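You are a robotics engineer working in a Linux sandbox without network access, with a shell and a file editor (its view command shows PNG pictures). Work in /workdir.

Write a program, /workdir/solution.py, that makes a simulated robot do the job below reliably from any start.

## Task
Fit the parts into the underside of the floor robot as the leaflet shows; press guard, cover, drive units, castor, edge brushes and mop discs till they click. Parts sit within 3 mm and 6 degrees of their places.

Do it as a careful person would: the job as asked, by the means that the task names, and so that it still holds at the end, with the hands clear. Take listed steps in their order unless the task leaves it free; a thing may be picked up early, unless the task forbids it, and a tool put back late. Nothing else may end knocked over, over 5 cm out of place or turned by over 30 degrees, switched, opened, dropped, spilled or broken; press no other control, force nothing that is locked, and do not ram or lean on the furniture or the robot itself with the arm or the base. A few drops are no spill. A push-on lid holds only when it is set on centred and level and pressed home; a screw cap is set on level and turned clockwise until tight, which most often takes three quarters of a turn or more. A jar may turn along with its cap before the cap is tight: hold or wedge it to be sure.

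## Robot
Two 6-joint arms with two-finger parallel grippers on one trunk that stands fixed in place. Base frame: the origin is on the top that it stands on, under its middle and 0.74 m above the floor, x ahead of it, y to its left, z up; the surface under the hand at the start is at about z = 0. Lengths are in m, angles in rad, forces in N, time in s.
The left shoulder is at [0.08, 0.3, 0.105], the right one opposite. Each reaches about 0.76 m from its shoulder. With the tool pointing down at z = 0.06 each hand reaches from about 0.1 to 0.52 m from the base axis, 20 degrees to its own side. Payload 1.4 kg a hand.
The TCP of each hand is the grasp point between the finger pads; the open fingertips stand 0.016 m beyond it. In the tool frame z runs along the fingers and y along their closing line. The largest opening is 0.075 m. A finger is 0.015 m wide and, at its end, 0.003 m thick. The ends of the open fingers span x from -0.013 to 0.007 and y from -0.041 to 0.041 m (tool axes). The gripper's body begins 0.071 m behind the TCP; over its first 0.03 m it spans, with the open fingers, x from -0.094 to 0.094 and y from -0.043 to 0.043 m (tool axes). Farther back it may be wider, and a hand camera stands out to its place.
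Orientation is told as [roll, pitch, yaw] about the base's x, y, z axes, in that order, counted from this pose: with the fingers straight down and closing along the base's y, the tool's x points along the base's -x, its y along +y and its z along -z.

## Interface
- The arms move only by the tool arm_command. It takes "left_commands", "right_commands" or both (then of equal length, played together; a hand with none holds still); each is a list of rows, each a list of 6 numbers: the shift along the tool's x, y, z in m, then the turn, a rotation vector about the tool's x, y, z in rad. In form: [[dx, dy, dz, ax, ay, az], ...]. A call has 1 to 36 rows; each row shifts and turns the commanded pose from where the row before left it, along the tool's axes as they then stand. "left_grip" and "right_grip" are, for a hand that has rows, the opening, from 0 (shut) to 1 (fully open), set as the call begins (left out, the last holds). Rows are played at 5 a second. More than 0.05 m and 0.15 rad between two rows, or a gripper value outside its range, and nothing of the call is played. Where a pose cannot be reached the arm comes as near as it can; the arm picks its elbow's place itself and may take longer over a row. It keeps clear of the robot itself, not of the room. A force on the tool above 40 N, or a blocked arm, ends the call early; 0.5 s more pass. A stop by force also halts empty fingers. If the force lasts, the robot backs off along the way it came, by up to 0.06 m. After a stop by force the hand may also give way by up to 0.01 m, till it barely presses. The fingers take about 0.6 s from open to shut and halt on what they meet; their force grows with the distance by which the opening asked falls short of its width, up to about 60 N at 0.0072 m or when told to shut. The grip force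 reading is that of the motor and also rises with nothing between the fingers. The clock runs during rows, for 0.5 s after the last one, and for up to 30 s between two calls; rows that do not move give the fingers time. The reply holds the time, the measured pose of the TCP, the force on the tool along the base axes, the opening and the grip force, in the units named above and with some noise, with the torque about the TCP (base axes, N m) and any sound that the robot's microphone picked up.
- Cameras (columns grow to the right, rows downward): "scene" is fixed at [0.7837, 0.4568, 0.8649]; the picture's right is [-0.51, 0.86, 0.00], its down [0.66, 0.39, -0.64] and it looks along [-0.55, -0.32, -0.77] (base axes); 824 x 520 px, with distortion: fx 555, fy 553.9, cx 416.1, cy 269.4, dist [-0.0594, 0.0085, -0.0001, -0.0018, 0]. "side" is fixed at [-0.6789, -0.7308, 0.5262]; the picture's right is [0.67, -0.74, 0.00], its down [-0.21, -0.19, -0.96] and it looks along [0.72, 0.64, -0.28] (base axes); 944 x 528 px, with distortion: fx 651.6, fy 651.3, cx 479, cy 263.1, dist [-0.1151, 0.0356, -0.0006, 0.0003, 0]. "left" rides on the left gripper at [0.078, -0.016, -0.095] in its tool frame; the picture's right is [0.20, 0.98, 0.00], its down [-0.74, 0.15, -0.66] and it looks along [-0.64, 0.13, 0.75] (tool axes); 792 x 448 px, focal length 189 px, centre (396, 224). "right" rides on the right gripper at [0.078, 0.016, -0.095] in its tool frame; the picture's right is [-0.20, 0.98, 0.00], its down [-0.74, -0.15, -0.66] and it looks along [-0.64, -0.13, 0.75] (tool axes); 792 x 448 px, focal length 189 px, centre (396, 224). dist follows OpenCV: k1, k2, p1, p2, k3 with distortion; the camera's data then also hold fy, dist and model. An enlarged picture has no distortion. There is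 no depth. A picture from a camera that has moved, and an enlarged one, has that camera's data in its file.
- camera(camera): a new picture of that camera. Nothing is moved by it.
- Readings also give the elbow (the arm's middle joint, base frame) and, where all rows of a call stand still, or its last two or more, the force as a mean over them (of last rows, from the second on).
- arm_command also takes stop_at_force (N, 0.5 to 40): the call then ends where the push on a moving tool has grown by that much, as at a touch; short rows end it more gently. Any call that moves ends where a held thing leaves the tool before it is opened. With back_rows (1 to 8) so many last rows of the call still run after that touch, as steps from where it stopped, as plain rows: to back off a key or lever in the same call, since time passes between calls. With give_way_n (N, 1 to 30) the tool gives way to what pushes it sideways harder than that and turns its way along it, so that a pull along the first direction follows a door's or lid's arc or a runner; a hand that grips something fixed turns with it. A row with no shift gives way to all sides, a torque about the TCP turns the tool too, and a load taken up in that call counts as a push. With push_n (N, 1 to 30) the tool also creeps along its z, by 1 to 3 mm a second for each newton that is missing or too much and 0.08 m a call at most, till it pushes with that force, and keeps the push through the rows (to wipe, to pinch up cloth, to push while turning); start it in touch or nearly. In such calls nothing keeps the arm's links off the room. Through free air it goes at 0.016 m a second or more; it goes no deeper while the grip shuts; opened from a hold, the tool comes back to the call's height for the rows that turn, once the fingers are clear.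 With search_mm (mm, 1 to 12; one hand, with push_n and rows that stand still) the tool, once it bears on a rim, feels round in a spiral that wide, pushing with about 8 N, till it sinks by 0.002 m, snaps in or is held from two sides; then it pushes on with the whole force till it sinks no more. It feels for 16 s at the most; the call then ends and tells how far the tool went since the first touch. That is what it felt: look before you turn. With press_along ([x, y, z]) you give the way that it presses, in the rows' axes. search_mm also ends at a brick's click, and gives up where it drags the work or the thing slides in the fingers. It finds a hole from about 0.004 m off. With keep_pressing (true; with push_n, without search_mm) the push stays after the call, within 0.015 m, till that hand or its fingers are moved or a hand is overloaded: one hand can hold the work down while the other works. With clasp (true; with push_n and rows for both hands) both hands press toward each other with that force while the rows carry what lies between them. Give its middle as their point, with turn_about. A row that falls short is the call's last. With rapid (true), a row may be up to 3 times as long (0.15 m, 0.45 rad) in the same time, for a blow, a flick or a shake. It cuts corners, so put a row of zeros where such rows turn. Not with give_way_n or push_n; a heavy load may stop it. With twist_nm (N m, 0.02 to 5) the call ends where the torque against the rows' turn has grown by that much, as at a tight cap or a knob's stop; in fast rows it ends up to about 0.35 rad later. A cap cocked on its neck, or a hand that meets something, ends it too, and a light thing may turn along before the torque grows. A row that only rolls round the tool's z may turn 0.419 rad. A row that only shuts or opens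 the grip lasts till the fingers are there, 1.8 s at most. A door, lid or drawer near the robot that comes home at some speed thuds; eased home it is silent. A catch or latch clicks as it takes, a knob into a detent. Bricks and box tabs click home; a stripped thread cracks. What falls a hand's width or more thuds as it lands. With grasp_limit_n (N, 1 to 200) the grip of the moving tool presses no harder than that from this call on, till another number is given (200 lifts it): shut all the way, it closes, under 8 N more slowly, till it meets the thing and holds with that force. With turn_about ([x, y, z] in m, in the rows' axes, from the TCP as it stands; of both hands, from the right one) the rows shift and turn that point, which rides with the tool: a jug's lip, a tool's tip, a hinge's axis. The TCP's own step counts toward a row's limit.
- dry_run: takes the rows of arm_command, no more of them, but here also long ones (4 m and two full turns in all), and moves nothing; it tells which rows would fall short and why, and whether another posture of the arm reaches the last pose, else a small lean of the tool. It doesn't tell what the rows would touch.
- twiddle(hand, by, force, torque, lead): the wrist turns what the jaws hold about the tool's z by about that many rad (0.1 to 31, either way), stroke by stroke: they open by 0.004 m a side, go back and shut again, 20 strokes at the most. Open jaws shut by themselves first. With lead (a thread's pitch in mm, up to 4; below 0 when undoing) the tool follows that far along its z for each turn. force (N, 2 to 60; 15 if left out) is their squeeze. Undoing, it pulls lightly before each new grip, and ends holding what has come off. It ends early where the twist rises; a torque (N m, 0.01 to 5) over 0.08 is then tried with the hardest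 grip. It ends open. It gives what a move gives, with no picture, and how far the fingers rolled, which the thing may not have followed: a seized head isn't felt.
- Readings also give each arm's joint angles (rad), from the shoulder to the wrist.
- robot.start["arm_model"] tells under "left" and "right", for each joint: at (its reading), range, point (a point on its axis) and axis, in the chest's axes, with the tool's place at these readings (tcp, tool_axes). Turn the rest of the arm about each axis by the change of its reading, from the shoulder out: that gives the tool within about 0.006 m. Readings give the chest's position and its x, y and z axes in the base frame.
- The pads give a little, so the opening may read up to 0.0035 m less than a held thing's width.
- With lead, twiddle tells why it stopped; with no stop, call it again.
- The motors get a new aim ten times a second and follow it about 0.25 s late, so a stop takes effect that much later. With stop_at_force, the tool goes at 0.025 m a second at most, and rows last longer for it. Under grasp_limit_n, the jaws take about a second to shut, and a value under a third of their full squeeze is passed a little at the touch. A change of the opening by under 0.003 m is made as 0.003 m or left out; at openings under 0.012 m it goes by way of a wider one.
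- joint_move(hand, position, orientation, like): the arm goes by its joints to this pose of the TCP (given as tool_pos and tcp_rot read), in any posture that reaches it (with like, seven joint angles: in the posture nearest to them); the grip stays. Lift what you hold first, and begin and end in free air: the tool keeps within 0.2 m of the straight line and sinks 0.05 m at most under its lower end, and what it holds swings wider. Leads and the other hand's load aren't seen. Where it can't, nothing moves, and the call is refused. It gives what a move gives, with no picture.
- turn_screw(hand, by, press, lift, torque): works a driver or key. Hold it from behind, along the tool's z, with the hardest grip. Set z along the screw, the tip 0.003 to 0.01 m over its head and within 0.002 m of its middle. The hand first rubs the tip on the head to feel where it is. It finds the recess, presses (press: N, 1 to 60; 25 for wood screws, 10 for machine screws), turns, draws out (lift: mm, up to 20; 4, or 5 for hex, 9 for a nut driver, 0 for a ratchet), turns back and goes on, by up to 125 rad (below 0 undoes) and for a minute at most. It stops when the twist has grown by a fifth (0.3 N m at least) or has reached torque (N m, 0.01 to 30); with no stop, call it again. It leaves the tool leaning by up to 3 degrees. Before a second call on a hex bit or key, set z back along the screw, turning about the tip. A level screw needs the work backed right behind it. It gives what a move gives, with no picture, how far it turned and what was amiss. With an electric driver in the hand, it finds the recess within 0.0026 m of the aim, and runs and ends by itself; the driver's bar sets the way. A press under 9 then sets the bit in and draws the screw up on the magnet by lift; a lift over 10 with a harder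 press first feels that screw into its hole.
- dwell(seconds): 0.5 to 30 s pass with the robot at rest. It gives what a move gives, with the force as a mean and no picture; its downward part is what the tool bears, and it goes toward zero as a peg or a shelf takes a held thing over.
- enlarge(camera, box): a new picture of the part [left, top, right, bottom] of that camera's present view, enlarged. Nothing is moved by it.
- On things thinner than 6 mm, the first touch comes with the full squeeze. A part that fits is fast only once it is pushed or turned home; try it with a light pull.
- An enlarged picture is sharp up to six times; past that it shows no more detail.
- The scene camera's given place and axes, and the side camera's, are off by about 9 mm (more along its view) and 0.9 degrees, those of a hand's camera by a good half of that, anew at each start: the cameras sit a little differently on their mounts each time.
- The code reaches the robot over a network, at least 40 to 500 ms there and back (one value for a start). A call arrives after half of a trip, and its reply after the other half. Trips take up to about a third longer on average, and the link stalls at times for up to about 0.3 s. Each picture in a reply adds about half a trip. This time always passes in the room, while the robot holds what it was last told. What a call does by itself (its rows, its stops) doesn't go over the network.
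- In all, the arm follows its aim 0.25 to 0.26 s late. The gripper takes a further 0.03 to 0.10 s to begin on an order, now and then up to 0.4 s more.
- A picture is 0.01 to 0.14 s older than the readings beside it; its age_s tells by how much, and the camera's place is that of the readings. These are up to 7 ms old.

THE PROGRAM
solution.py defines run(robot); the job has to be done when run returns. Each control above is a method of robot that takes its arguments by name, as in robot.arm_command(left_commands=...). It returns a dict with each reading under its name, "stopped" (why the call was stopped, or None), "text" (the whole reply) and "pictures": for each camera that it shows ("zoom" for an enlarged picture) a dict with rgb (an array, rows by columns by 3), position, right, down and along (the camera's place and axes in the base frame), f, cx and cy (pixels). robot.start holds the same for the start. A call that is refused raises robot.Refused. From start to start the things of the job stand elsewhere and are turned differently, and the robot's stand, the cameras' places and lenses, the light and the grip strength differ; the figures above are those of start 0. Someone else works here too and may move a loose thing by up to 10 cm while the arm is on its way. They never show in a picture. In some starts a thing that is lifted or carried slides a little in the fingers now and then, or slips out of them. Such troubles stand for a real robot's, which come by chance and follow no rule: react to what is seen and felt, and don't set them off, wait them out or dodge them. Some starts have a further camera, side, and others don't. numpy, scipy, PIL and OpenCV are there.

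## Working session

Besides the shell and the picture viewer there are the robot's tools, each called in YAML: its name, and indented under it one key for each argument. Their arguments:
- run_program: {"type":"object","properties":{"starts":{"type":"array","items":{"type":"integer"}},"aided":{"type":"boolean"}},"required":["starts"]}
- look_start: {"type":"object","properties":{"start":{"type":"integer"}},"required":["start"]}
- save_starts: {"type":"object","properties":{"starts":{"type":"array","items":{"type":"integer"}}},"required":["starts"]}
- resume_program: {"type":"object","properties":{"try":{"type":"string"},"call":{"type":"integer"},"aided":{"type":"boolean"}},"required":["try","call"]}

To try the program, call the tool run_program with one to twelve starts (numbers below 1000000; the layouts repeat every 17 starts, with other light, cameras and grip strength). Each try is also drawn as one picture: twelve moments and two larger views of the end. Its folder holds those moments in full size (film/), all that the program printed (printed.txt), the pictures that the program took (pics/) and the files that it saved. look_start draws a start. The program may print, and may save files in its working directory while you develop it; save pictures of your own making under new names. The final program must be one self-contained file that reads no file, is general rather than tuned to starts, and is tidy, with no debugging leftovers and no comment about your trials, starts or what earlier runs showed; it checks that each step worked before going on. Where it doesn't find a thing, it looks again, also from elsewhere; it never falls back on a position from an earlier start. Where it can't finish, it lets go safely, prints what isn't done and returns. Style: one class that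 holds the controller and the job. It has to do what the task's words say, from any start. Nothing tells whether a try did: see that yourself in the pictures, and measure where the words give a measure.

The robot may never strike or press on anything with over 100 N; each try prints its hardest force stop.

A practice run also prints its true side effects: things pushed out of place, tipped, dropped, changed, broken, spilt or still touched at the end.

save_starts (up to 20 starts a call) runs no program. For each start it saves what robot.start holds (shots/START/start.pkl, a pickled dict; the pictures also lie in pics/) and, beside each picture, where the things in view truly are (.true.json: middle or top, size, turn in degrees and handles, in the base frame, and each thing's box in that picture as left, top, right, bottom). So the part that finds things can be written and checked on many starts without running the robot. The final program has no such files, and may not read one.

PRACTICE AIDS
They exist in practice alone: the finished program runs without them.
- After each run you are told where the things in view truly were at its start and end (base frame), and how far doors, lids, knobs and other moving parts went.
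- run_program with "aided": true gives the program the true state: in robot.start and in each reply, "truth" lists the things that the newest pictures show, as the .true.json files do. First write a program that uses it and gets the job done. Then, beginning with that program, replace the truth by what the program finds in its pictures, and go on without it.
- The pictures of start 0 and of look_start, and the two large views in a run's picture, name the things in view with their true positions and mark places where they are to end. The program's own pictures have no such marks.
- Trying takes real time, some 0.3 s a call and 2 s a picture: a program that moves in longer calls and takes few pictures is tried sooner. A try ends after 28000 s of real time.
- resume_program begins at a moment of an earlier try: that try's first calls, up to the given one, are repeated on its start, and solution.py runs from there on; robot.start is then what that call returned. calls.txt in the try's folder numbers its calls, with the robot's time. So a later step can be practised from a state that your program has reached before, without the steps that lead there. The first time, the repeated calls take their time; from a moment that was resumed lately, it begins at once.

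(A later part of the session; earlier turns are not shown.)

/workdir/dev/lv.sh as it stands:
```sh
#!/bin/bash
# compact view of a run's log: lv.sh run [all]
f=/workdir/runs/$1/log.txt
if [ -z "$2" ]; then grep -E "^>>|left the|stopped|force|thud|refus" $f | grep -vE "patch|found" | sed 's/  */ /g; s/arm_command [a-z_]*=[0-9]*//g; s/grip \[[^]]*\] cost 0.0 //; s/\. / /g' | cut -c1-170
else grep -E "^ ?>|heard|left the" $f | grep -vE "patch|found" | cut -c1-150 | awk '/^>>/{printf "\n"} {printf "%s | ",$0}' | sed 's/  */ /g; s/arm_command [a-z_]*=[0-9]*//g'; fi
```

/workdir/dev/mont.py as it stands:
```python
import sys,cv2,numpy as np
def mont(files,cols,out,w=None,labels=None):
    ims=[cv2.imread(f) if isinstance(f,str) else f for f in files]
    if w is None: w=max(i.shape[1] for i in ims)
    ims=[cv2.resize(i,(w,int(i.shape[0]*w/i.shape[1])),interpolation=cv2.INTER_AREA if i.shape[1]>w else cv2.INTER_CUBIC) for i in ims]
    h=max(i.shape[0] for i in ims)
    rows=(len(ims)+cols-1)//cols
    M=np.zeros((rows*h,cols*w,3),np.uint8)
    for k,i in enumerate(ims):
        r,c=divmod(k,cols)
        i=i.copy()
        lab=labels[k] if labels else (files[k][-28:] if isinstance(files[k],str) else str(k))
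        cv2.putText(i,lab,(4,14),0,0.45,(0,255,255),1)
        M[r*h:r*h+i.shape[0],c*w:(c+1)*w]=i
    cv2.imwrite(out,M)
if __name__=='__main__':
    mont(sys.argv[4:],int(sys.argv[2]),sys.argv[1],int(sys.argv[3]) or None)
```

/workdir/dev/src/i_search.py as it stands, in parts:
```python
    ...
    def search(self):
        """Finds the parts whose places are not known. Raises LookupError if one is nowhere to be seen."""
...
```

```bash
cd /workdir; ls runs/042_start310 | tr '\n' ' ' | cut -c1-2500; echo; cat dev/stub_stress.py
```

```text
c142.pkl c160.pkl c169.pkl c191.pkl c228.pkl c249.pkl c285.pkl c353.pkl c374.pkl c410.pkl c435.pkl c445.pkl c452.pkl c459.pkl c482.pkl c492.pkl c510.pkl c518.pkl c523.pkl c546.pkl c586.pkl c600.pkl c623.pkl c648.pkl c65.pkl c684.pkl c699.pkl c720.pkl c740.pkl c749.pkl c756.pkl c776.pkl c785.pkl c794.pkl c831.pkl c846.pkl c875.pkl c888.pkl c896.pkl calls.txt film film.png log.txt pics printed.txt solution.py v0009_robot.jpg v0065_board.jpg v0065_boardb.jpg v0065_leaflet.jpg v0065_leafletb.jpg v0106_confirm.jpg v0109_confirm.jpg v0124_confirm.jpg v0140_confirm.jpg v0142_confirm.jpg v0145_part.jpg v0146_part.jpg v0147_part.jpg v0150_part.jpg v0151_part.jpg v0152_part.jpg v0169_deck.jpg v0176_confirm.jpg v0179_confirm.jpg v0182_confirm.jpg v0184_confirm.jpg v0191_confirm.jpg v0194_part.jpg v0195_part.jpg v0196_part.jpg v0199_part.jpg v0200_part.jpg v0201_part.jpg v0206_part.jpg v0207_part.jpg v0208_part.jpg v0211_part.jpg v0212_part.jpg v0213_deck.jpg v0219_part.jpg v0220_part.jpg v0221_deck.jpg v0226_deck.jpg v0227_part.jpg v0228_part.jpg v0232_part.jpg v0237_part.jpg v0242_part.jpg v0244_part.jpg v0253_part.jpg v0256_part.jpg v0260_part.jpg v0264_part.jpg v0265_part.jpg v0266_deck.jpg v0272_part.jpg v0273_deck.jpg v0284_deck.jpg v0285_part.jpg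 v0289_part.jpg v0293_part.jpg v0298_part.jpg v0302_part.jpg v0303_deck.jpg v0310_part.jpg v0311_deck.jpg v0317_part.jpg v0318_deck.jpg v0324_part.jpg v0325_deck.jpg v0332_part.jpg v0333_deck.jpg v0339_part.jpg v0340_deck.jpg v0346_part.jpg v0347_deck.jpg v0352_deck.jpg v0353_part.jpg v0358_part.jpg v0361_part.jpg v0366_part.jpg v0370_part.jpg v0378_part.jpg v0381_part.jpg v0386_part.jpg v0389_part.jpg v0390_deck.jpg v0396_part.jpg v0397_deck.jpg v0409_deck.jpg v0410_part.jpg v0415_part.jpg v0419_part.jpg v0426_part.jpg v0429_part.jpg v0430_deck.jpg v0434_part.jpg v0435_part.jpg v0467_part.jpg v0468_part.jpg v0479_deck.jpg v0482_robot.jpg v0495_part.jpg v0502_part.jpg v0518_deck.jpg v0526_part.jpg v0532_part.jpg v0537_part.jpg v0541_part.jpg v0553_part.jpg v0556_part.jpg v0561_part.jpg v0564_part.jpg v0565_deck.jpg v0570_part.jpg v0571_deck.jpg v0577_part.jpg v0578_deck.jpg v0585_deck.jpg v0586_part.jpg v0589_deck.jpg v0599_deck.jpg v0600_part.jpg v0605_part.jpg v0608_part.jpg v0615_part.jpg v0618_part.jpg v0627_part.jpg v0631_part.jpg v0634_part.jpg v0639_part.jpg v0642_part.jpg v0652_part.jpg v0654_part.jpg v0658_part.jpg v0661_part.jpg v0662_deck.jpg v0666_part.jpg v0667_deck.jpg v0671_part.jpg v0672_deck.jpg v0675_p

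import sys; sys.path.insert(0,'/workdir/dev')
from aid import *
class Butter(Tap):
    """lets go of carried things now and then, to exercise the recovery"""
    def __init__(s,robot,chance):
        super().__init__(robot); s.rng=np.random.default_rng(int(os.getcwd().split('start')[-1])); s.left=None; s.chance=chance; s.J=None; s.count={}; s.kind=None; s.since=0
    def arm_command(s,**k):
        call=Tap.__getattr__(s,'arm_command'); h='left' if 'left_commands' in k else 'right'; rows=k[h+'_commands']
        arm=s.J.arms[h=='right']; kind=next((p.kind.name for p in s.J.parts if p.seat is None),None)
        if kind!=s.kind: s.kind,s.since=kind,s.n
        if s.n-s.since>(900 if kind=='drive unit' else 450): s.since=s.n; raise LookupError('harness: too long')
        if 'grasp_limit_n' in k:
            s.left=int(s.rng.integers(8,32)) if s.rng.random()<s.chance*(0.45 if kind in ('roller guard','battery cover','filter','edge brush','mop disc') else 1) and s.count.get(kind,0)<2 else None
            return call(**k)
        if s.left is None or arm.part is None: return call(**k)
        if s.left>len(rows): s.left-=len(rows); return call(**k)
        r=call(**{h+'_commands':rows[:s.left]}); s.left=None
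        if r['stopped']: return r
        s.count[kind]=s.count.get(kind,0)+1
        call(**{h+'_commands':[[0]*6]*3,h+'_grip':1.0}); r=dict(call(**{h+'_commands':[[0]*6]*4,h+'_grip':0.0}))
        r['stopped']='injected: the held thing left the tool'; s.note('>>',s.n,'INJECTED DROP',kind,np.round(r[h+'_tool_pos'],2)); return r
def run(robot):
    t0=time.time(); B=Butter(robot,0.55); J=B.J=Assembler(B); J.run(); print('real',round(time.time()-t0),'drops',sum(B.count.values()))
```

```bash
cd /workdir; cat runs/042_start312/printed.txt; dev/lv.sh 042_start312 | head -12; grep -nE "^ ?>? ?1[4-7][0-9] |^>> 1[4-7][0-9] " runs/042_start312/log.txt | cut -c1-200 | sed -n 10,50p
```

```text
Trying again: something lies where the brush roller was to be set down.
Trying again: the left arm was stopped on its way.
Trying again: the left arm was stopped on its way.
Trying again: the battery is not held as it should be.
Trying again: the right arm was stopped on its way.
Trying again: the left arm was stopped on its way.
Trying again: the drive unit is not held as it should be.
Trying again: the right arm was stopped on its way.
Trying again: the castor is not held as it should be.
Trying again: the left arm was stopped on its way.
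Trying again: the left arm was stopped on its way.
All parts are fitted.
real 2553 drops 10
>> 134 brush roller left grip [ -2 -2 1 16 16 -178.] cost 2.2 total 6.7 from [508 520 11.] tilt 8 to [240 440 12.] tilt 0
>> 156 INJECTED DROP brush roller [0.23 0.43 0.06]
>> 157 set down at 19.4
>> 158 TROUBLE something lies where the brush roller was to be set down
>> 179 brush roller left total 1.2 from [237 441 12.] tilt 0 to seat
>> 220 roller guard left total 1.1 from [383 469 12.] tilt 0 to seat
>> 234 INJECTED DROP roller guard [0.4 0.44 0.15]
>> 234 TROUBLE the left arm was stopped on its way
>> 247 roller guard left total 1.2 from [405 450 12.] tilt 0 to seat
>> 289 battery left total 1.2 from [310 437 12.] tilt 0 to seat
>> 306 INJECTED DROP battery [0.39 0.32 0.15]
>> 306 TROUBLE the left arm was stopped on its way
188:149 enlarge camera=left box=[162   5 730 326]  
190:150 arm_command left_commands=13 z 89.5 F [1.3, 0.9, -0.3] op 0.0292 39.6  
191:151 arm_command left_commands=4 z 61.8 F [-0.1, -0.7, 0.1] op 0.0292 39.5  
192:152 enlarge camera=left box=[161  10 728 330]  
194:153 enlarge camera=left box=[161   0 779 350]  
196:154 arm_command left_commands=1 z 60.3 F [1.0, -0.9, 0.5] op 0.0292 39.3  
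197:155 arm_command left_commands=3 left_grip=1.0 z 60.3 F [0.3, 0.2, 0.5] op 0.075 0.0  
198:156 arm_command left_commands=4 left_grip=0.0 z 60.1 F [-0.3, -0.8, 1.3] op 0.0 33.7  
199:>> 156 INJECTED DROP brush roller [0.23 0.43 0.06]
200:157 arm_command left_commands=3 z 56.9 F [-5.2, 3.4, 19.1] op 0.0 33.5  
201:>> 157 set down at 19.4
202:158 arm_command left_commands=10 z 99.1 F [0.9, 0.9, -1.3] op 0.0 33.6  
203:>> 158 TROUBLE something lies where the brush roller was to be set down
205:159 arm_command left_commands=4 left_grip=0.0 z 99.3 F [0.1, -0.3, -1.0] op 0.0 33.7  
206:160 arm_command left_commands=4 left_grip=0.12 z 100.0 F [0.4, -0.9, -1.4] op 0.0099 0.1  
207:161 arm_command left_commands=10 z 142.1 F [0.1, -0.4, -1.0] op 0.0099 0.0  
208:162 joint_move hand=left z 141.9 F [1.0, -0.2, 0.3] op 0.0099 0.1  
209:163 arm_command left_commands=15 z 254.8 F [-1.3, -0.1, -2.9] op 0.0099 0.1  
210:164 arm_command left_commands=4 left_grip=1.0 z 254.9 F [-2.1, 0.2, -1.7] op 0.075 0.2  
211:165 enlarge camera=left box=[318   0 742 240]  
212:166 enlarge camera=left box=[316   0 730 234]  
215:167 arm_command left_commands=28 z 224.5 F [0.8, 0.3, 0.8] op 0.075 0.1  
216:168 enlarge camera=left box=[  0   0 465 263]  
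217:169 arm_command left_commands=36 z 151.4 F [-0.3, 0.2, 0.9] op 0.075 0.0  
218:170 arm_command left_commands=7 z 153.6 F [0.1, -0.1, 0.8] op 0.075 0.0  
219:171 enlarge camera=left box=[278   0 739 260]  
220:>> 171 patch 0 [0.23 0.44 0.  ] 2 [('battery', 0.78), ('edge brus', 0.7), ('battery c', 0.68), ('edge brus', 0.66), ('brush rol', 0.51), ('roller gu', 0.36)]
221:172 arm_command left_commands=12 z 145.4 F [0.1, 0.8, 1.7] op 0.075 0.0  
222:173 enlarge camera=left box=[329   0 715 219]  
224:174 arm_command left_commands=13 z 218.3 F [-0.8, -0.8, -1.8] op 0.075 0.1  
225:175 enlarge camera=left box=[303   0 792 277]  
226:176 arm_command left_commands=33 z 201.0 F [-1.0, 0.0, 0.2] op 0.075 0.1  
227:177 enlarge camera=left box=[  0  20 518 313]  
228:>> 177 patch 1 [0.38 0.47 0.  ] 2 [('roller gu', 0.83), ('battery', 0.78), ('edge brus', 0.7), ('battery c', 0.68), ('edge brus', 0.66), ('brush rol', 0.51)]
229:178 arm_command left_commands=10 z 162.3 F [2.0, -0.3, 1.0] op 0.075 0.0  
230:179 enlarge camera=left box=[  0   0 499 282]  
232:>> 179 found roller guard [383. 469.  12.] 3 0.83
233:>> 179 found battery [310. 437.  11.] 0 0.78
234:>> 179 found edge brush [159. 558.   5.] 14 0.7
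235:>> 179 found battery cover [141. 437.   7.] 6 0.68
236:>> 179 found edge brush [301. 530.  12.] 1 0.66
```

```bash
cd /workdir; for s in 309 313 314; do echo == $s; cat runs/042_start$s/printed.txt | uniq -c; dev/lv.sh 042_start$s | grep -E "cover|filter|box" | head -14; done
```

```text
== 309
      1 Trying again: the brush roller is not held as it should be.
      1 Trying again: the roller guard is not held as it should be.
      2 Trying again: the left arm was stopped on its way.
      3 Trying again: the battery cover does not go in.
      1 Stopping: harness: too long.
      1 Not fitted: battery cover, drive unit, drive unit, castor, dust box, filter, edge brush, edge brush, mop disc, mop disc.
      1 real 1936 drops 4
>> 386 battery cover left total 1.2 from [211 366 13.] tilt 1 to seat
>> 403 INJECTED DROP battery cover [0.29 0.33 0.12]
>> 418 battery cover left total 1.3 from [270 352 12.] tilt 0 to seat
>> 515 TROUBLE the battery cover does not go in
>> 534 battery cover left total 2.2 from [271 353 12.] tilt 0 to seat
>> 622 TROUBLE the battery cover does not go in
>> 644 battery cover left total 3.0 from [271 353 12.] tilt 0 to seat
>> 741 TROUBLE the battery cover does not go in
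>> 762 battery cover left total 3.3 from [268 352 12.] tilt 0 to seat
== 313
      3 Trying again: the right arm was stopped on its way.
      1 Trying again: the left arm was stopped on its way.
      1 Trying again: the right arm was stopped on its way.
      3 Trying again: the battery cover does not go in.
      1 Stopping: harness: too long.
      1 Not fitted: battery cover, drive unit, drive unit, castor, dust box, filter, edge brush, edge brush, mop disc, mop disc.
      1 real 2143 drops 5
>> 456 battery cover left total 3.0 from [132 -20 11.] tilt 18 to [240 -40 12.] tilt 0
>> 461 battery cover right total 2.1 from [132 -29 8.] tilt 10 to seat
>> 479 INJECTED DROP battery cover [ 0.29 -0.1 0.13]
>> 495 battery cover right total 1.4 from [245 -29 12.] tilt 0 to seat
>> 595 TROUBLE the battery cover does not go in
>> 615 battery cover right total 2.2 from [243 -27 12.] tilt 0 to seat
>> 715 TROUBLE the battery cover does not go in
>> 737 battery cover right total 2.4 from [242 -29 12.] tilt 0 to seat
>> 838 TROUBLE the battery cover does not go in
>> 859 battery cover right total 3.2 from [241 -25 12.] tilt 0 to seat
== 314
      1 Trying again: the right arm was stopped on its way.
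      1 Trying again: the left arm was stopped on its way.
      3 Trying again: the right arm was stopped on its way.
      1 Trying again: the castor is not held as it should be.
      2 Trying again: the right arm was stopped on its way.
      3 Trying again: the filter does not go in.
      2 Trying again: the right arm was stopped on its way.
      1 Stopping: harness: too long.
      1 Not fitted: filter, edge brush, edge brush, mop disc, mop disc.
      1 real 2621 drops 10
>> 372 battery cover right total 2.2 from [155 134 9.] tilt 12 to seat
>> 376 battery cover right total 2.1 from [158 142 10.] tilt 13 to seat
>> 928 dust box right total 1.1 from [ 308 -345 12.] tilt 0 to seat
>> 942 INJECTED DROP dust box [ 0.33 -0.34 0.12]
>> 957 dust box right total 5.1 from [ 289 -340 38.] tilt 90 to [ 398 -345 38.] tilt 90
>> 978 dust box right total 5.1 from [ 292 -343 72.] tilt 93 to [202 25 38.] tilt 90
>> 982 INJECTED DROP dust box [ 0.28 -0.26 0.18]
>> 995 dust box right total 1.7 from [ 235 -337 26.] tilt 20 to seat
>> 1039 filter right total 2.0 from [ 312 -520 12.] tilt 0 to seat
>> 1124 TROUBLE the filter does not go in
>> 1145 filter right total 2.8 from [ 312 -521 17.] tilt 11 to seat
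>> 1236 TROUBLE the filter does not go in
>> 1258 filter right total 2.9 from [ 311 -519 15.] tilt 5 to seat
>> 1355 TROUBLE the filter does not go in
```

```bash
cd /workdir; ls runs/042_start309/v04[0-6]*; ls runs/042_start313/v0[45]* | tr '\n' ' '; ls runs/042_start314/v10* | tr '\n' ' '; grep -E "^ ?> 4[2-9][0-9] " runs/042_start309/log.txt | cut -c1-120 | head -30
```

```text
runs/042_start309/v0400_part.jpg
runs/042_start309/v0411_deck.jpg
runs/042_start309/v0421_part.jpg
runs/042_start309/v0426_part.jpg
runs/042_start309/v0432_part.jpg
runs/042_start309/v0435_part.jpg
runs/042_start309/v0436_deck.jpg
runs/042_start309/v0440_part.jpg
runs/042_start309/v0441_deck.jpg
runs/042_start309/v0448_part.jpg
runs/042_start309/v0449_deck.jpg
runs/042_start309/v0456_part.jpg
runs/042_start309/v0457_deck.jpg
runs/042_start309/v0463_part.jpg
runs/042_start309/v0464_deck.jpg
runs/042_start309/v0467_part.jpg
runs/042_start309/v0468_deck.jpg
runs/042_start313/v0400_part.jpg runs/042_start313/v0413_part.jpg runs/042_start313/v0415_part.jpg runs/042_start313/v0419_part.jpg runs/042_start313/v0425_part.jpg runs/042_start313/v0432_part.jpg runs/042_start313/v0433_deck.jpg runs/042_start313/v0439_part.jpg runs/042_start313/v0440_part.jpg runs/042_start313/v0441_deck.jpg runs/042_start313/v0447_part.jpg runs/042_start313/v0448_deck.jpg runs/042_start313/v0455_deck.jpg runs/042_start313/v0456_part.jpg runs/042_start313/v0461_part.jpg runs/042_start313/v0466_part.jpg runs/042_start313/v0469_part.jpg runs/042_start313/v0475_part.jpg runs/042_start313/v0488_deck.jpg runs/042_start313/v0498_part.jpg runs/042_start313/v0504_part.jpg runs/042_start313/v0505_part.jpg runs/042_start313/v0506_part.jpg runs/042_start313/v0510_part.jpg runs/042_start313/v0514_part.jpg runs/042_start313/v0515_deck.jpg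 runs/042_start313/v0521_part.jpg runs/042_start313/v0522_deck.jpg runs/042_start313/v0528_part.jpg runs/042_start313/v0529_deck.jpg runs/042_start313/v0535_part.jpg runs/042_start313/v0536_deck.jpg runs/042_start313/v0543_part.jpg runs/042_start313/v0544_deck.jpg runs/042_start313/v0550_part.jpg runs/042_start313/v0551_deck.jpg runs/042_start313/v0558_part.jpg runs/042_start313/v0559_deck.jpg runs/042_start313/v0564_part.jpg runs/042_start313/v0565_deck.jpg runs/042_start313/v0572_part.jpg runs/042_start313/v0573_deck.jpg runs/042_start313/v0575_part.jpg runs/042_start313/v0576_deck.jpg runs/042_start313/v0583_part.jpg runs/042_start313/v0584_deck.jpg runs/042_start313/v0588_part.jpg runs/042_start313/v0589_deck.jpg runs/042_start314/v1000_part.jpg runs/042_start314/v1003_part.jpg runs/042_start314/v1004_part.jpg runs/042_start314/v1005_part.jpg runs/042_start314/v1010_part.jpg runs/042_start314/v1011_part.jpg runs/042_start314/v1012_part.jpg runs/042_start314/v1016_part.jpg runs/042_start314/v1017_part.jpg runs/042_start314/v1018_deck.jpg runs/042_start314/v1024_part.jpg runs/042_start314/v1025_part.jpg runs/042_start314/v1026_deck.jpg runs/042_start314/v1030_part.jpg runs/042_start314/v1031_part.jpg runs/042_start314/v1032_deck.jpg runs/042_start314/v1037_deck.jpg runs/042_start314/v1038_part.jpg runs/042_start314/v1039_part.jpg runs/042_start314/v1042_part.jpg runs/042_start314/v1046_part.jpg runs/042_start314/v1051_part.jpg runs/042_start314/v1055_part.jpg runs/042_start314/v1056_deck.jpg runs/042_start314/v1059_part.jpg runs/042_start314/v1060_deck.jpg runs/042_start314/v1067_part.jpg runs/042_start314/v1068_deck.jpg runs/042_start314/v1072_part.jpg runs/042_start314/v1073_deck.jpg runs/042_start314/v1080_part.jpg runs/042_start314/v1081_deck.jpg runs/042_start314/v1085_part.jpg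 runs/042_start314/v1086_deck.jpg runs/042_start314/v1093_part.jpg runs/042_start314/v1094_deck.jpg runs/042_start314/v1098_part.jpg runs/042_start314/v1099_deck.jpg  > 436 miss [ -2.1  -3.3 -20.3  -0.3   0.4  -0.5]
 > 441 miss [ 0.3 -0.3  1.5  0.1 -0.3 -0. ]
 > 442 dipped [-0.5  0.6 -0.5 -0.1  0.5  0. ]
 > 449 miss [ 0.4 -0.3 -1.4 -0.1 -0.4 -0. ]
 > 450 dipped [-0.9  0.  -0.1  0.5  1.1 -0. ]
 > 457 miss [ 0.1 -1.4 -0.  -0.2 -0.7  0. ]
 > 464 miss [ 0.3 -1.2 -1.5  0.1 -0.  -0.1]
 > 468 miss [ 0.4 -0.3 -0.1  0.2 -0.2 -0. ]
 > 469 dipped [-0.8  0.2 -0.3 -0.   0.8 -0.1]
 > 476 miss [ 1.6  1.8 -2.9 -0.  -0.5  0.1]
 > 480 miss [ 0.8  1.6  0.5 -0.1 -0.4  0.6]
 > 487 miss [ 0.5  0.2  1.6 -0.  -0.4  0.1]
 > 488 dipped [-0.7 -0.9 -0.8  0.1  0.7 -0. ]
 > 495 miss [-1.6  0.1 -1.1 -0.1 -0.5 -0. ]
```

```bash
cd /workdir; R=runs/042_start309; python dev/mont.py tmp/m.png 3 520 $R/v0400_part.jpg $R/v0421_part.jpg $R/v0432_part.jpg $R/v0441_deck.jpg runs/042_start313/v0475_part.jpg runs/042_start313/v0510_part.jpg runs/042_start314/v1037_deck.jpg runs/042_start314/v1038_part.jpg runs/042_start314/v1000_part.jpg
```

```text
(no output)
```

View /workdir/tmp/m.png

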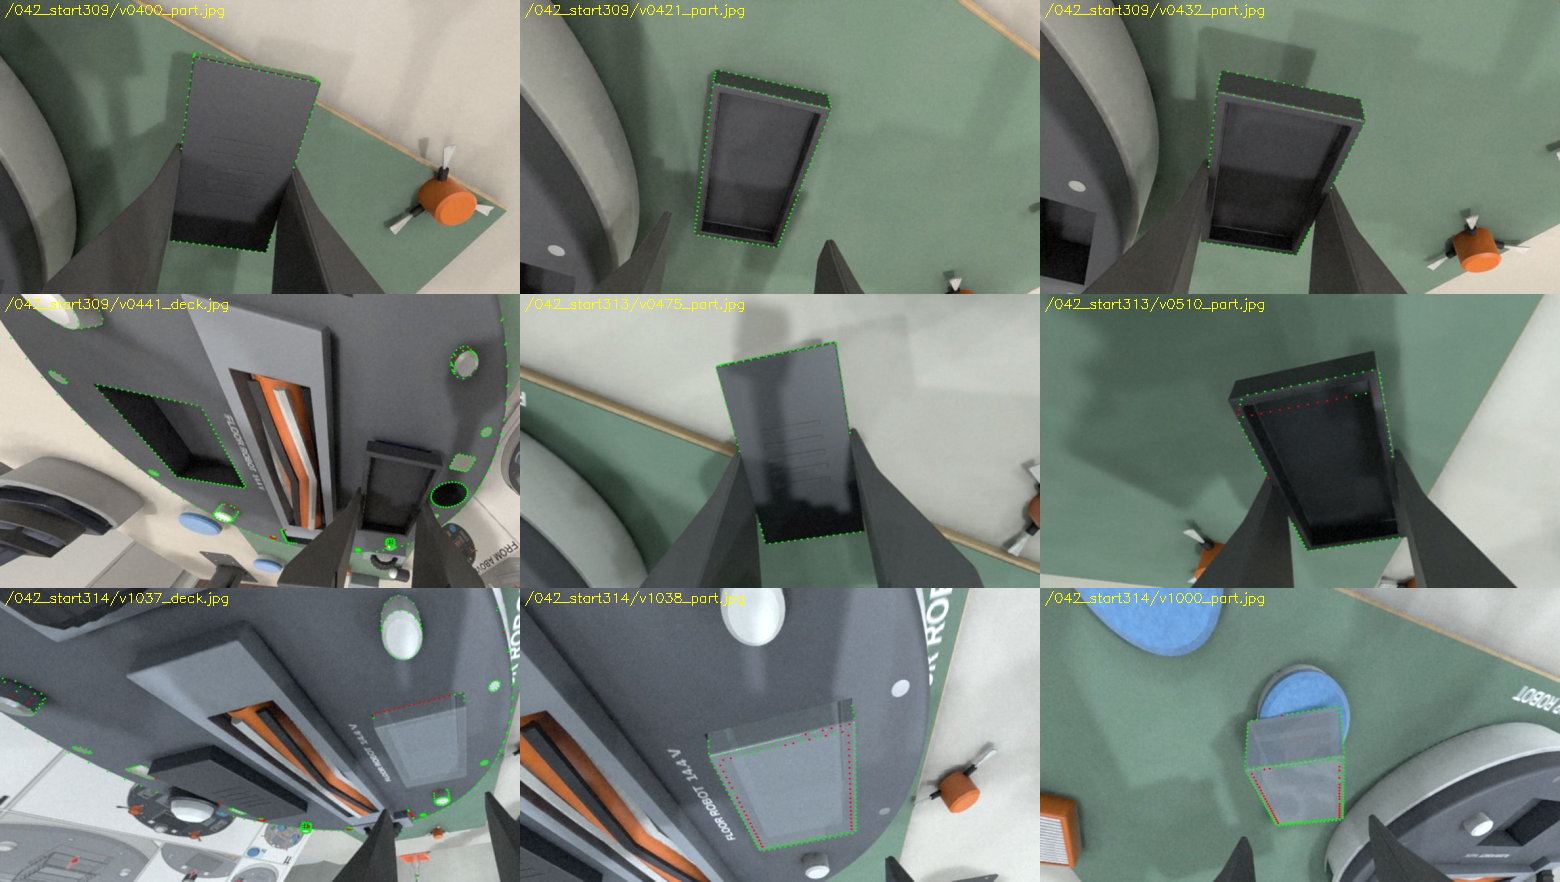

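```bash
cd /workdir; cat > dev/slips.py <<'E'
import glob,re,sys,collections
C=collections.Counter(); n=0
for f in sorted(glob.glob('/workdir/runs/0*_start*/log.txt')):
    r=f.split('/')[3]
    if not 24<=int(r[:3]) or r[:3] in('041','042'): continue
    n+=1; kind=None
    for l in open(f):
        m=re.match(r'>> \d+ (.*?) (left|right) (grip|total)',l)
        if m: kind=m.group(1)
        if 'left the tool' in l:
            z=re.search(r' z ([\d.]+)',l).group(1); C[kind]+=1; print(r,kind,z,end=' | ')
print(); print(n,C)
E
python dev/slips.py
```

```text
025_start126 drive unit 76.0 | 025_start135 brush roller 184.0 | 026_start152 brush roller 78.6 | 028_start148 drive unit 134.5 | 028_start152 battery 86.0 | 028_start152 drive unit 139.2 | 028_start163 mop disc 124.3 | 029_start174 drive unit 86.5 | 029_start176 drive unit 70.9 | 033_start205 brush roller 87.6 | 033_start205 brush roller 86.8 | 033_start205 edge brush 101.0 | 033_start212 drive unit 141.9 | 033_start219 dust box 91.6 | 033_start219 dust box 185.8 | 034_start223 brush roller 147.1 | 034_start223 drive unit 154.5 | 034_start230 drive unit 141.3 | 034_start234 drive unit 84.5 | 037_start250 brush roller 77.2 | 037_start261 battery 90.5 | 037_start261 castor 244.3 | 037_start271 drive unit 129.7 | 037_start271 drive unit 84.0 | 039_start272 drive unit 128.2 | 039_start272 castor 62.9 | 039_start276 drive unit 132.9 | 039_start276 castor 63.8 | 039_start278 drive unit 73.2 | 040_start285 drive unit 79.4 | 040_start285 drive unit 121.0 | 040_start288 brush roller 116.4 | 040_start291 filter 84.7 | 040_start292 brush roller 80.3 | 040_start292 battery 166.6 | 040_start292 drive unit 69.4 | 
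99 Counter({'drive unit': 17, 'brush roller': 8, 'battery': 3, 'castor': 3, 'dust box': 2, 'mop disc': 1, 'edge brush': 1, 'filter': 1})
```

```bash
cd /workdir; cat dev/src/f_parts.py dev/src/c_models.py
```

```text
# ---------------------------------------------------------------- the parts and how they are held

LYING, UPENDED, CROSSWISE = spin(np.pi / 2, X_AXIS), spin(np.pi, X_AXIS), [spin(-np.pi / 2)]
PINCH = 10 * MM


def grip_of(tool, width, leeway=8 * MM, cost=0.0, seats=False, snug=None):
    """A tool pose in a part's axes. snug: what becomes of it as the jaws square the part.

    leeway: the room on either side of the part between the open fingers. seats: whether it serves to fit the part.
    """
    opening = min(width + 2 * leeway, FULL_OPENING)
    return Record(pose=tool, snug=tool if snug is None else snug, width=width, opening=opening, seats=seats,
                  cost=cost + 0.4 * (opening - width < 6 * MM))


def grips(width, height, leans, frames=(np.eye(4),), seats=True):
    """Grips that pinch a part at a height (in mm) along the y of each frame, leaning about that line."""
    out = []
    for lean, frame in product(np.radians(leans), frames):
        rise = max(0.0, 6 * np.cos(lean) + 5.5 * abs(np.sin(lean)) - 6) if abs(lean) < 0.6 else 0.0
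        tool = shift(z=(height + rise) * MM) @ frame @ pose(TOOL_DOWN) @ spin(lean, Y_AXIS) @ shift(z=-PINCH)
        out.append(grip_of(tool, width * MM, seats=seats))
    return out


def rolled(holds, angles):
    """Shallow grips on the roller that are turned about its axis, either way."""
    return [grip_of(shift(z=16.2 * MM) @ turn @ shift(z=-13.5 * MM) @ grip.pose, grip.width, 6 * MM)
            for turn in spin(np.radians(np.outer(angles, (1, -1)).ravel()), X_AXIS) for grip in holds]


def rough_grips(kind, up):
    """Arrays of grips that take a part askew, off centre or another way across."""
    size, count = kind.model.high - kind.model.low, 12 if kind.round else 4
    frames = np.concatenate([spin(np.arange(count) * 2 * np.pi / count), [LYING, inverse(LYING)]])
    widths = np.abs(frames[:, :3, 1]) @ size
    widths[:count] = size[0] if kind.round else widths[:count]
    which, lean, roll, skew, offset, rise = np.array(list(product(
        np.flatnonzero(widths < 72 * MM), range(0, 360, 10), (0, 5, -5, 10, -10, 20, -20, 30, -30),
        (0, 12, -12, 24, -24), (0,) if kind.round else (0, 0.3, -0.3, 0.6, -0.6), (MM, 4 * MM)))).T
    frames, widths = frames[which.astype(int), :3, :3], widths[which.astype(int)].round(4)
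    points = np.where(which[:, None] < count, carry(kind.grips[0].pose, PINCH * Z_AXIS), kind.model.centre)
    points = points + frames[:, :, 0] * size * offset[:, None] / 2 + np.outer(rise, up)
    poses, snug = (pose(frames @ TOOL_DOWN @ Rotation.from_euler("YXZ", angles, degrees=True).as_matrix(), points)
                   @ shift(z=-PINCH) for angles in (np.c_[lean, roll, skew], np.outer(lean, X_AXIS)))
    pads = [points + poses[:, :3, 1] * side * widths[:, None] / 2 for side in (1, -1)]
    keep = np.max([np.min([distance(pad, body) for body in kind.bulks], 0) for pad in pads], 0) < MM
    costs = 2.0 + (roll / 25) ** 2 + (skew / 20) ** 2 + 2 * offset ** 2 + 30 * rise
    return Record(poses=poses[keep], snug=snug[keep], widths=widths[keep], costs=costs[keep])


def part_kind(name, model, bulks, holds, seats, mouth, turns=2, clicks=False, sides=(), falls=(), tipped=(),
              rolls=False, span=5, sketch=None):
    """seats: (x, y, z) of the part's foot on the deck. mouth: the height over the deck at which it enters.

    turns: how many ways round it fits. sides: turns that give the other ways in which it may lie.
    falls: those in which only a fall leaves it. tipped: more in which it may be set down while it is righted.
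    rolls: all its sides look alike. span: the opening of the fingertips that press on its top.
    sketch: a simpler model to search with.
    """
    ways = np.array(list(product(np.linspace(-1, 1, 5), (-1.0, 0.0, 1.0), (-1.0, 1.0))))
    rims = np.c_[unit(ways[:, :2]), ways[:, 2]]
    corners = np.concatenate([carry(b.pose, b.half * (rims if b.rounded else ways)) for b in bulks])
    seats = [shift(*np.multiply(seat, MM)) for seat in seats]
    return Record(name=name, model=model, sketch=sketch or model, bulks=bulks, grips=holds, corners=corners,
                  seats=seats, mouth=mouth * MM - seats[0][2, 3], turns=turns, round=turns > 2, clicks=clicks,
                  sides=[np.eye(4)] + [spin(np.pi)] * (turns == 1) + list(sides), falls=list(falls),
                  tipped=[*sides, *falls, *tipped], rolls=rolls, span=span * MM, height=model.high[2],
                  release=max(0.0, 2 * MM - carry(seats[0] @ holds[0].pose, FINGERTIPS)[:, 2].min()))


def part_kinds():
    """The kinds of parts in the order of the leaflet."""
    slight = (0, 10, -10, 20, -20, 30, -30)
    steep = [sign * lean for lean in (40, 45, 50, 70, 90, 110) for sign in (1, -1)]
    all_round = steep + [sign * lean for lean in (130, 135, 140, 165) for sign in (1, -1)]
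    pair, both_ways = (1, -1), spin([0, np.pi])
    rolling = rolled(grips(31, 16.5, (0, 15, -15, 30, -30), both_ways), (60, 70, 80, 95, 110, 120, 140, 155, 170))
    return [
        part_kind("brush roller", roller_shape(), [bulk(148, 33, 0, 31)], grips(31, 16.5, slight, both_ways) + rolling,
                  [(0, -2, -14)], 0, turns=1, sides=spin(np.radians([90, 135, 180]), X_AXIS),
                  tipped=spin(np.radians([-90, -135, 28, -28]), X_AXIS), sketch=roller_shape(vanes=False)),
        part_kind("roller guard", frame_shape((165.9, 49), (124.45, 35), 13.05, GREY, 0.0), [bulk(166, 49, 0, 13)],
                  grips(49, 9.5, slight), [(0, -2, 0)], 8, clicks=True, span=39),
        part_kind("battery", battery_shape(), [bulk(71, 37, 0, 32)],
                  grips(37, 21, slight) + grips(37, 16, all_round, seats=False)
                  + grips(70.5, 16, all_round, CROSSWISE, seats=False),
                  [(0, 68, -24)], 0, span=15, sides=[LYING, UPENDED], falls=[ALONG_X], rolls=True),
        part_kind("battery cover", shape(block(79.7, 45.75, 0, 11.95, COAL, bevel=0.5)), [bulk(80, 46, 0, 12)],
                  grips(46, 9, slight), [(0, 68, 0)], 8, clicks=True, span=20),
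        part_kind("drive unit", drive_shape(), [bulk(29, 71, 0, 34), bulk(18, 44, 34, 53)],
                  grips(29, 22, slight, CROSSWISE) + grips(29, 20, all_round, CROSSWISE, seats=False)
                  + grips(71, 21, steep, seats=False)
                  + grips(52.5, 26, (70, 90, 110, -70, -90, -110), [LYING], seats=False),
                  [(108 * side, -4, -24) for side in pair], 0, clicks=True, sides=[ALONG_X],
                  falls=spin(np.radians([90, 146.5]), X_AXIS)),
        part_kind("castor", castor_shape(), [drum(14.5, 0, 46)],
                  grips(29, 22, slight, CROSSWISE) + grips(29, 22, steep, CROSSWISE, seats=False),
                  [(0, 116, -24)], 0, turns=24, clicks=True, sides=[LYING]),
        part_kind("dust box", frame_shape((65.7, 51.7), (60.95, 46.75), 33.6, CLEAR, 0.2, CLEAR), [bulk(66, 52, 0, 34)],
                  grips(52, 23, slight) + grips(52, 19, steep, seats=False)
                  + grips(66, 19, steep, CROSSWISE, seats=False),
                  [(0, -80, -24)], 0, span=46.5, falls=[LYING, ALONG_X]),
        part_kind("filter", frame_shape((58.7, 44.6), (51.8, 37.3), 18.5, ORANGE, 1.1, WHITE), [bulk(59, 45, 0, 19)],
                  grips(45, 15, slight), [(0, -80, 0)], 10, span=38),
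        part_kind("edge brush", brush_shape(), [drum(12, 0, 22), drum(36, 0, 6)], grips(24, 16, slight),
                  [(84 * side, 83, 0) for side in pair], 10.5, turns=24, clicks=True),
        part_kind("mop disc", mop_shape(), [drum(28.5, 0, 21)], grips(57, 13, slight),
                  [(69 * side, -82, 0) for side in pair], 10, turns=24, clicks=True)]


DECK_BULKS = [drum(140, -62, 0)] + [drum(r, 0, 12, side * x, y) for side in (1, -1)
                                    for r, x, y in ((8, 69, -82), (5, 84, 83))]
TRUNK_BULKS = [drum(52, 0, 42), drum(42, 0, 105), drum(27, 0, 900)]
STAND_BULKS = TRUNK_BULKS + [body for y in (300, -300) for body in (
    drum(42, 0, 70, 60, y), drum(55, 65, 155, 60, y), bulk(76, 204, 0, 5, 60, y))]


def spins(kind):
    return spin(np.arange(kind.turns) * 2 * np.pi / kind.turns)


def resting(kind, side, yaws):
    """The part on one of its sides at several yaws, with its middle over the origin and its foot at height 0."""
    return spin(yaws) @ shift(*-carry(side, kind.model.centre)[:2], -carry(side, kind.model.corners)[:, 2].min()) @ side


def look_alikes(kind, place):
    """The pose and those in which a part would look much the same."""
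    axis = np.eye(3)[np.abs(place[2, :3]).argmax()] if not kind.round else unit(place[2, :3] * [1, 1, 0])
    turns = [spin(np.pi)] * (kind.turns == 1) + [spin(np.pi, axis)] * int(tilt_of(place) > 0.8)
    turns = [LYING, UPENDED, inverse(LYING)] if kind.rolls else turns
    return [place] + [place @ shift(z=16.5 * MM) @ turn @ shift(z=-16.5 * MM) for turn in turns]


def overlap(one, other, share=0.6):
    """Whether two things, each with a kind and a pose, take up the same space, judged by a share of the first."""
    middle = one.kind.model.centre
    core = middle + np.multiply.outer([0.0, share / 2, share], one.kind.corners[:30] - middle).reshape(-1, 3)
    return distance(carry(one.pose, core), placed(other.kind.bulks, other.pose)[0]).min() < 0


def yaw_of(place):
    return np.arctan2(place[1, 0], place[0, 0])


def level(place, height):
    """The same place and yaw, lying flat at a height."""
    return shift(place[0, 3], place[1, 3], height) @ spin(yaw_of(place))


def tilt_of(place):
    return np.arccos(np.clip(place[..., 2, 2], -1, 1))


def raised(poses, height):
    return shift(z=height) @ poses


def upward(tool):
    """The direction nearest to straight up in which open fingers slide off what is between them."""
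    return unit(Z_AXIS - tool[..., 2, 1:2] * tool[..., :3, 1])


def carrying(costs, ends):
    """The least cost of the carries that link the given places with each place, and with each grip of each arm.

    costs: of each hold, by arm, place, way round and grip. Each hold costs a half on top of that.
    """
    lying = np.where(np.isin(np.arange(costs.shape[1]), ends), 0.0, np.inf)[:, None, None]
    best = costs.min(2, keepdims=True) + 0.5
    for _ in range(6):
        held = (best + lying).min(1, keepdims=True)
        lying = np.minimum(lying, (best + held).min((0, 3))[..., None])
    return lying, held


# ---------------------------------------------------------------- the things of the job

ALONG_X, LEANING = spin(np.pi / 2, Y_AXIS), spin(np.radians(66), X_AXIS)
DECK_HEIGHT, BOARD_HEIGHT, BOARD_HALF = 74 * MM, 12 * MM, np.array([0.39, 0.16])
POCKETS = {"battery": [(71.65, 37.7, 0, 68)], "roller": [(148.7, 33.75, 0, -2)],
           "dust box": [(66.9, 52.95, 0, -80)], "drive unit": [(29.65, 71.6, x, -4) for x in (108, -108)]}


def deck_shape():
    """The floor robot's underside; x runs along the roller bay and y toward the castor."""
    pieces = [wire(oblong(length, width, 0, x, y), step=1)
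              for pockets in POCKETS.values() for length, width, x, y in pockets]
    pieces.append(wire(circle(14.78, 0, 0, 116), step=1))
    for side in (1, -1):
        pieces += [wire(circle(2.9, 0.1, side * 127 * np.cos(a), 127 * np.sin(a), 10), step=-1)
                   for a in np.radians([64, 22, -25, -75])]
        pieces += [wire(oblong(12.15, 14.1, 0.1, side * 32, 111), step=-1),
                   lathe([(7.6, 0), (7.6, 9.7)], [NONE, WHITE, WHITE], side * 69, -82, 16),
                   lathe([(5.0, 0), (5.0, 9.4)], NONE, side * 84, 83, 10)]
    return shape(*pieces, lathe([(136.55, -18.8), (136.55, -1.05), (135.85, -0.05)],
                                [WHITE, NONE, NONE, NONE], sides=96, spacing=9),
                 patch([circle(r, sides=24) for r in (45, 90, 115, 130)], SLATE),
                 patch(circle(152, -62, sides=48), GREEN))


def disc_shape():
    return shape(wire(circle(136, sides=72), step=1), patch([circle(r, sides=24) for r in (45, 90, 115, 128)], SLATE))


def board_shape():
    return shape(wire(oblong(774, 314, 12), spacing=8),
                 patch([oblong(x, y, 12) for x in (400, 560, 750) for y in (60, 180, 295)], GREEN))


def leaflet_shape():
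    """The leaning sheet; its foot runs along x and it leans toward y."""
    return shape(solid([carry(LEANING, oblong(420, 290, z, y=145)) for z in (-2, 0)], WHITE, spacing=10))


def roller_shape(vanes=True):
    pieces = [block(12, 32.55, 0, 21.9, GREY, x=x, bevel=1.5, spacing=2.0) for x in (67.9, -67.9)]
    core = [(11.8, -62), (11.8, 62)] if vanes else [(13.5, x) for x in (-62, -31, 0, 31, 62)]
    pieces.append(lathe(core, [NONE] + [ORANGE] * (len(core) - 1) + [NONE], sides=16,
                        place=shift(z=16.2) @ ALONG_X, edges=not vanes))
    for number, half in product(range(-2, 4), (-1, 1)) if vanes else ():
        stations = np.sort(half * np.linspace(0, 59.1, 4))
        angles = np.radians(54.6 + 60 * number - 33.8 * np.abs(stations) / 59.1)
        rings = [carry(shift(z=16.2) @ spin(-a, X_AXIS) @ ALONG_X, oblong(4.3, 3.2, x, x=-13))
                 for x, a in zip(stations, angles)]
        pieces.append(solid(rings, BLACK if number % 2 else WHITE, spacing=10, opaque=False))
    return shape(*pieces)


def frame_shape(outer, inner, height, paint, bevel, inside=NONE):
    """A body whose top is a rim around an opening."""
    body = block(*outer, 0, height, [NONE, paint, NONE], bevel=bevel)
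    rim = wire(oblong(*np.add(outer, inner) / 2, height), spacing=10)["points"] / MM
    middle = [oblong(*np.multiply(inner, share), height - 1) for share in (0.25, 0.5, 0.75)]
    return shape(body, wire(oblong(*inner, height)), patch(rim, paint),
                 *([patch(middle, inside)] if inside else []))


def battery_shape():
    label = np.array(list(product(np.linspace(-26, 26, 16), (-8.5, 8.5), [0])))
    return shape(block(70.4, 36.6, 0, 32, NAVY, bevel=1.0),
                 patch(label + [0, 0, 32], PRINT), patch(label, NAVY, -Z_AXIS))


def drive_shape():
    axle = shift(z=29) @ ALONG_X
    hubs = [piece for side in (1, -1) for piece in (
        wire(carry(axle, circle(15.1, side * 9.1)), side * X_AXIS),
        patch([(side * 9.1, y, 38) for y in (-8, -3, 3, 8)], WHITE, side * X_AXIS),
        patch([(side * 9.1, 19 * np.sin(a), 29 + 19 * np.cos(a)) for a in np.linspace(-1.1, 1.1, 7)],
              BLACK, side * X_AXIS))]
    return shape(block(28.8, 70.7, 0, 33.8, GREY, bevel=1.3), *hubs,
                 lathe([(23.5, -9), (23.5, 9)], [NONE, BLACK, NONE], place=axle, edges=False))


def castor_shape():
    return shape(lathe([(13.05, 0), (14.45, 1.4), (14.45, 33.3), (13.45, 34.3)], BLACK),
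                 lathe([(11.6, 34.3), (10.9, 39.45), (8.5, 43.5), (4.7, 45.8), (0.5, 46.5)], WHITE))


def brush_shape():
    return shape(lathe([(12.1, 0), (12.1, 20.1), (10.05, 22.1)], ORANGE, spacing=2.0))


def mop_shape():
    return shape(lathe([(28.1, 0.5), (28.6, 11.9), (28.6, 17.9), (25.6, 20.9)], [WHITE, WHITE, SKY, SKY, SKY]))


def hand_shape(opening):
    """What the hand's own camera sees of the fingers and their rail, a little oversize."""
    def section(side, z, back, thickness):
        return oblong(6.5 - back, thickness + 2.5, z, (6.5 + back) / 2, side * (opening / MM + thickness) / 2)

    stations = [(-100, -75, 27), (-48, -64, 27), (-12, -30, 8.5), (17.5, -5, 2.5)]
    return shape(block(100, 130, -110, -60, BLACK, x=-44), *(
        solid([section(side, *station) for station in part], BLACK, edges=False)
        for side in (1, -1) for part in (stations[:3], stations[2:])))
```

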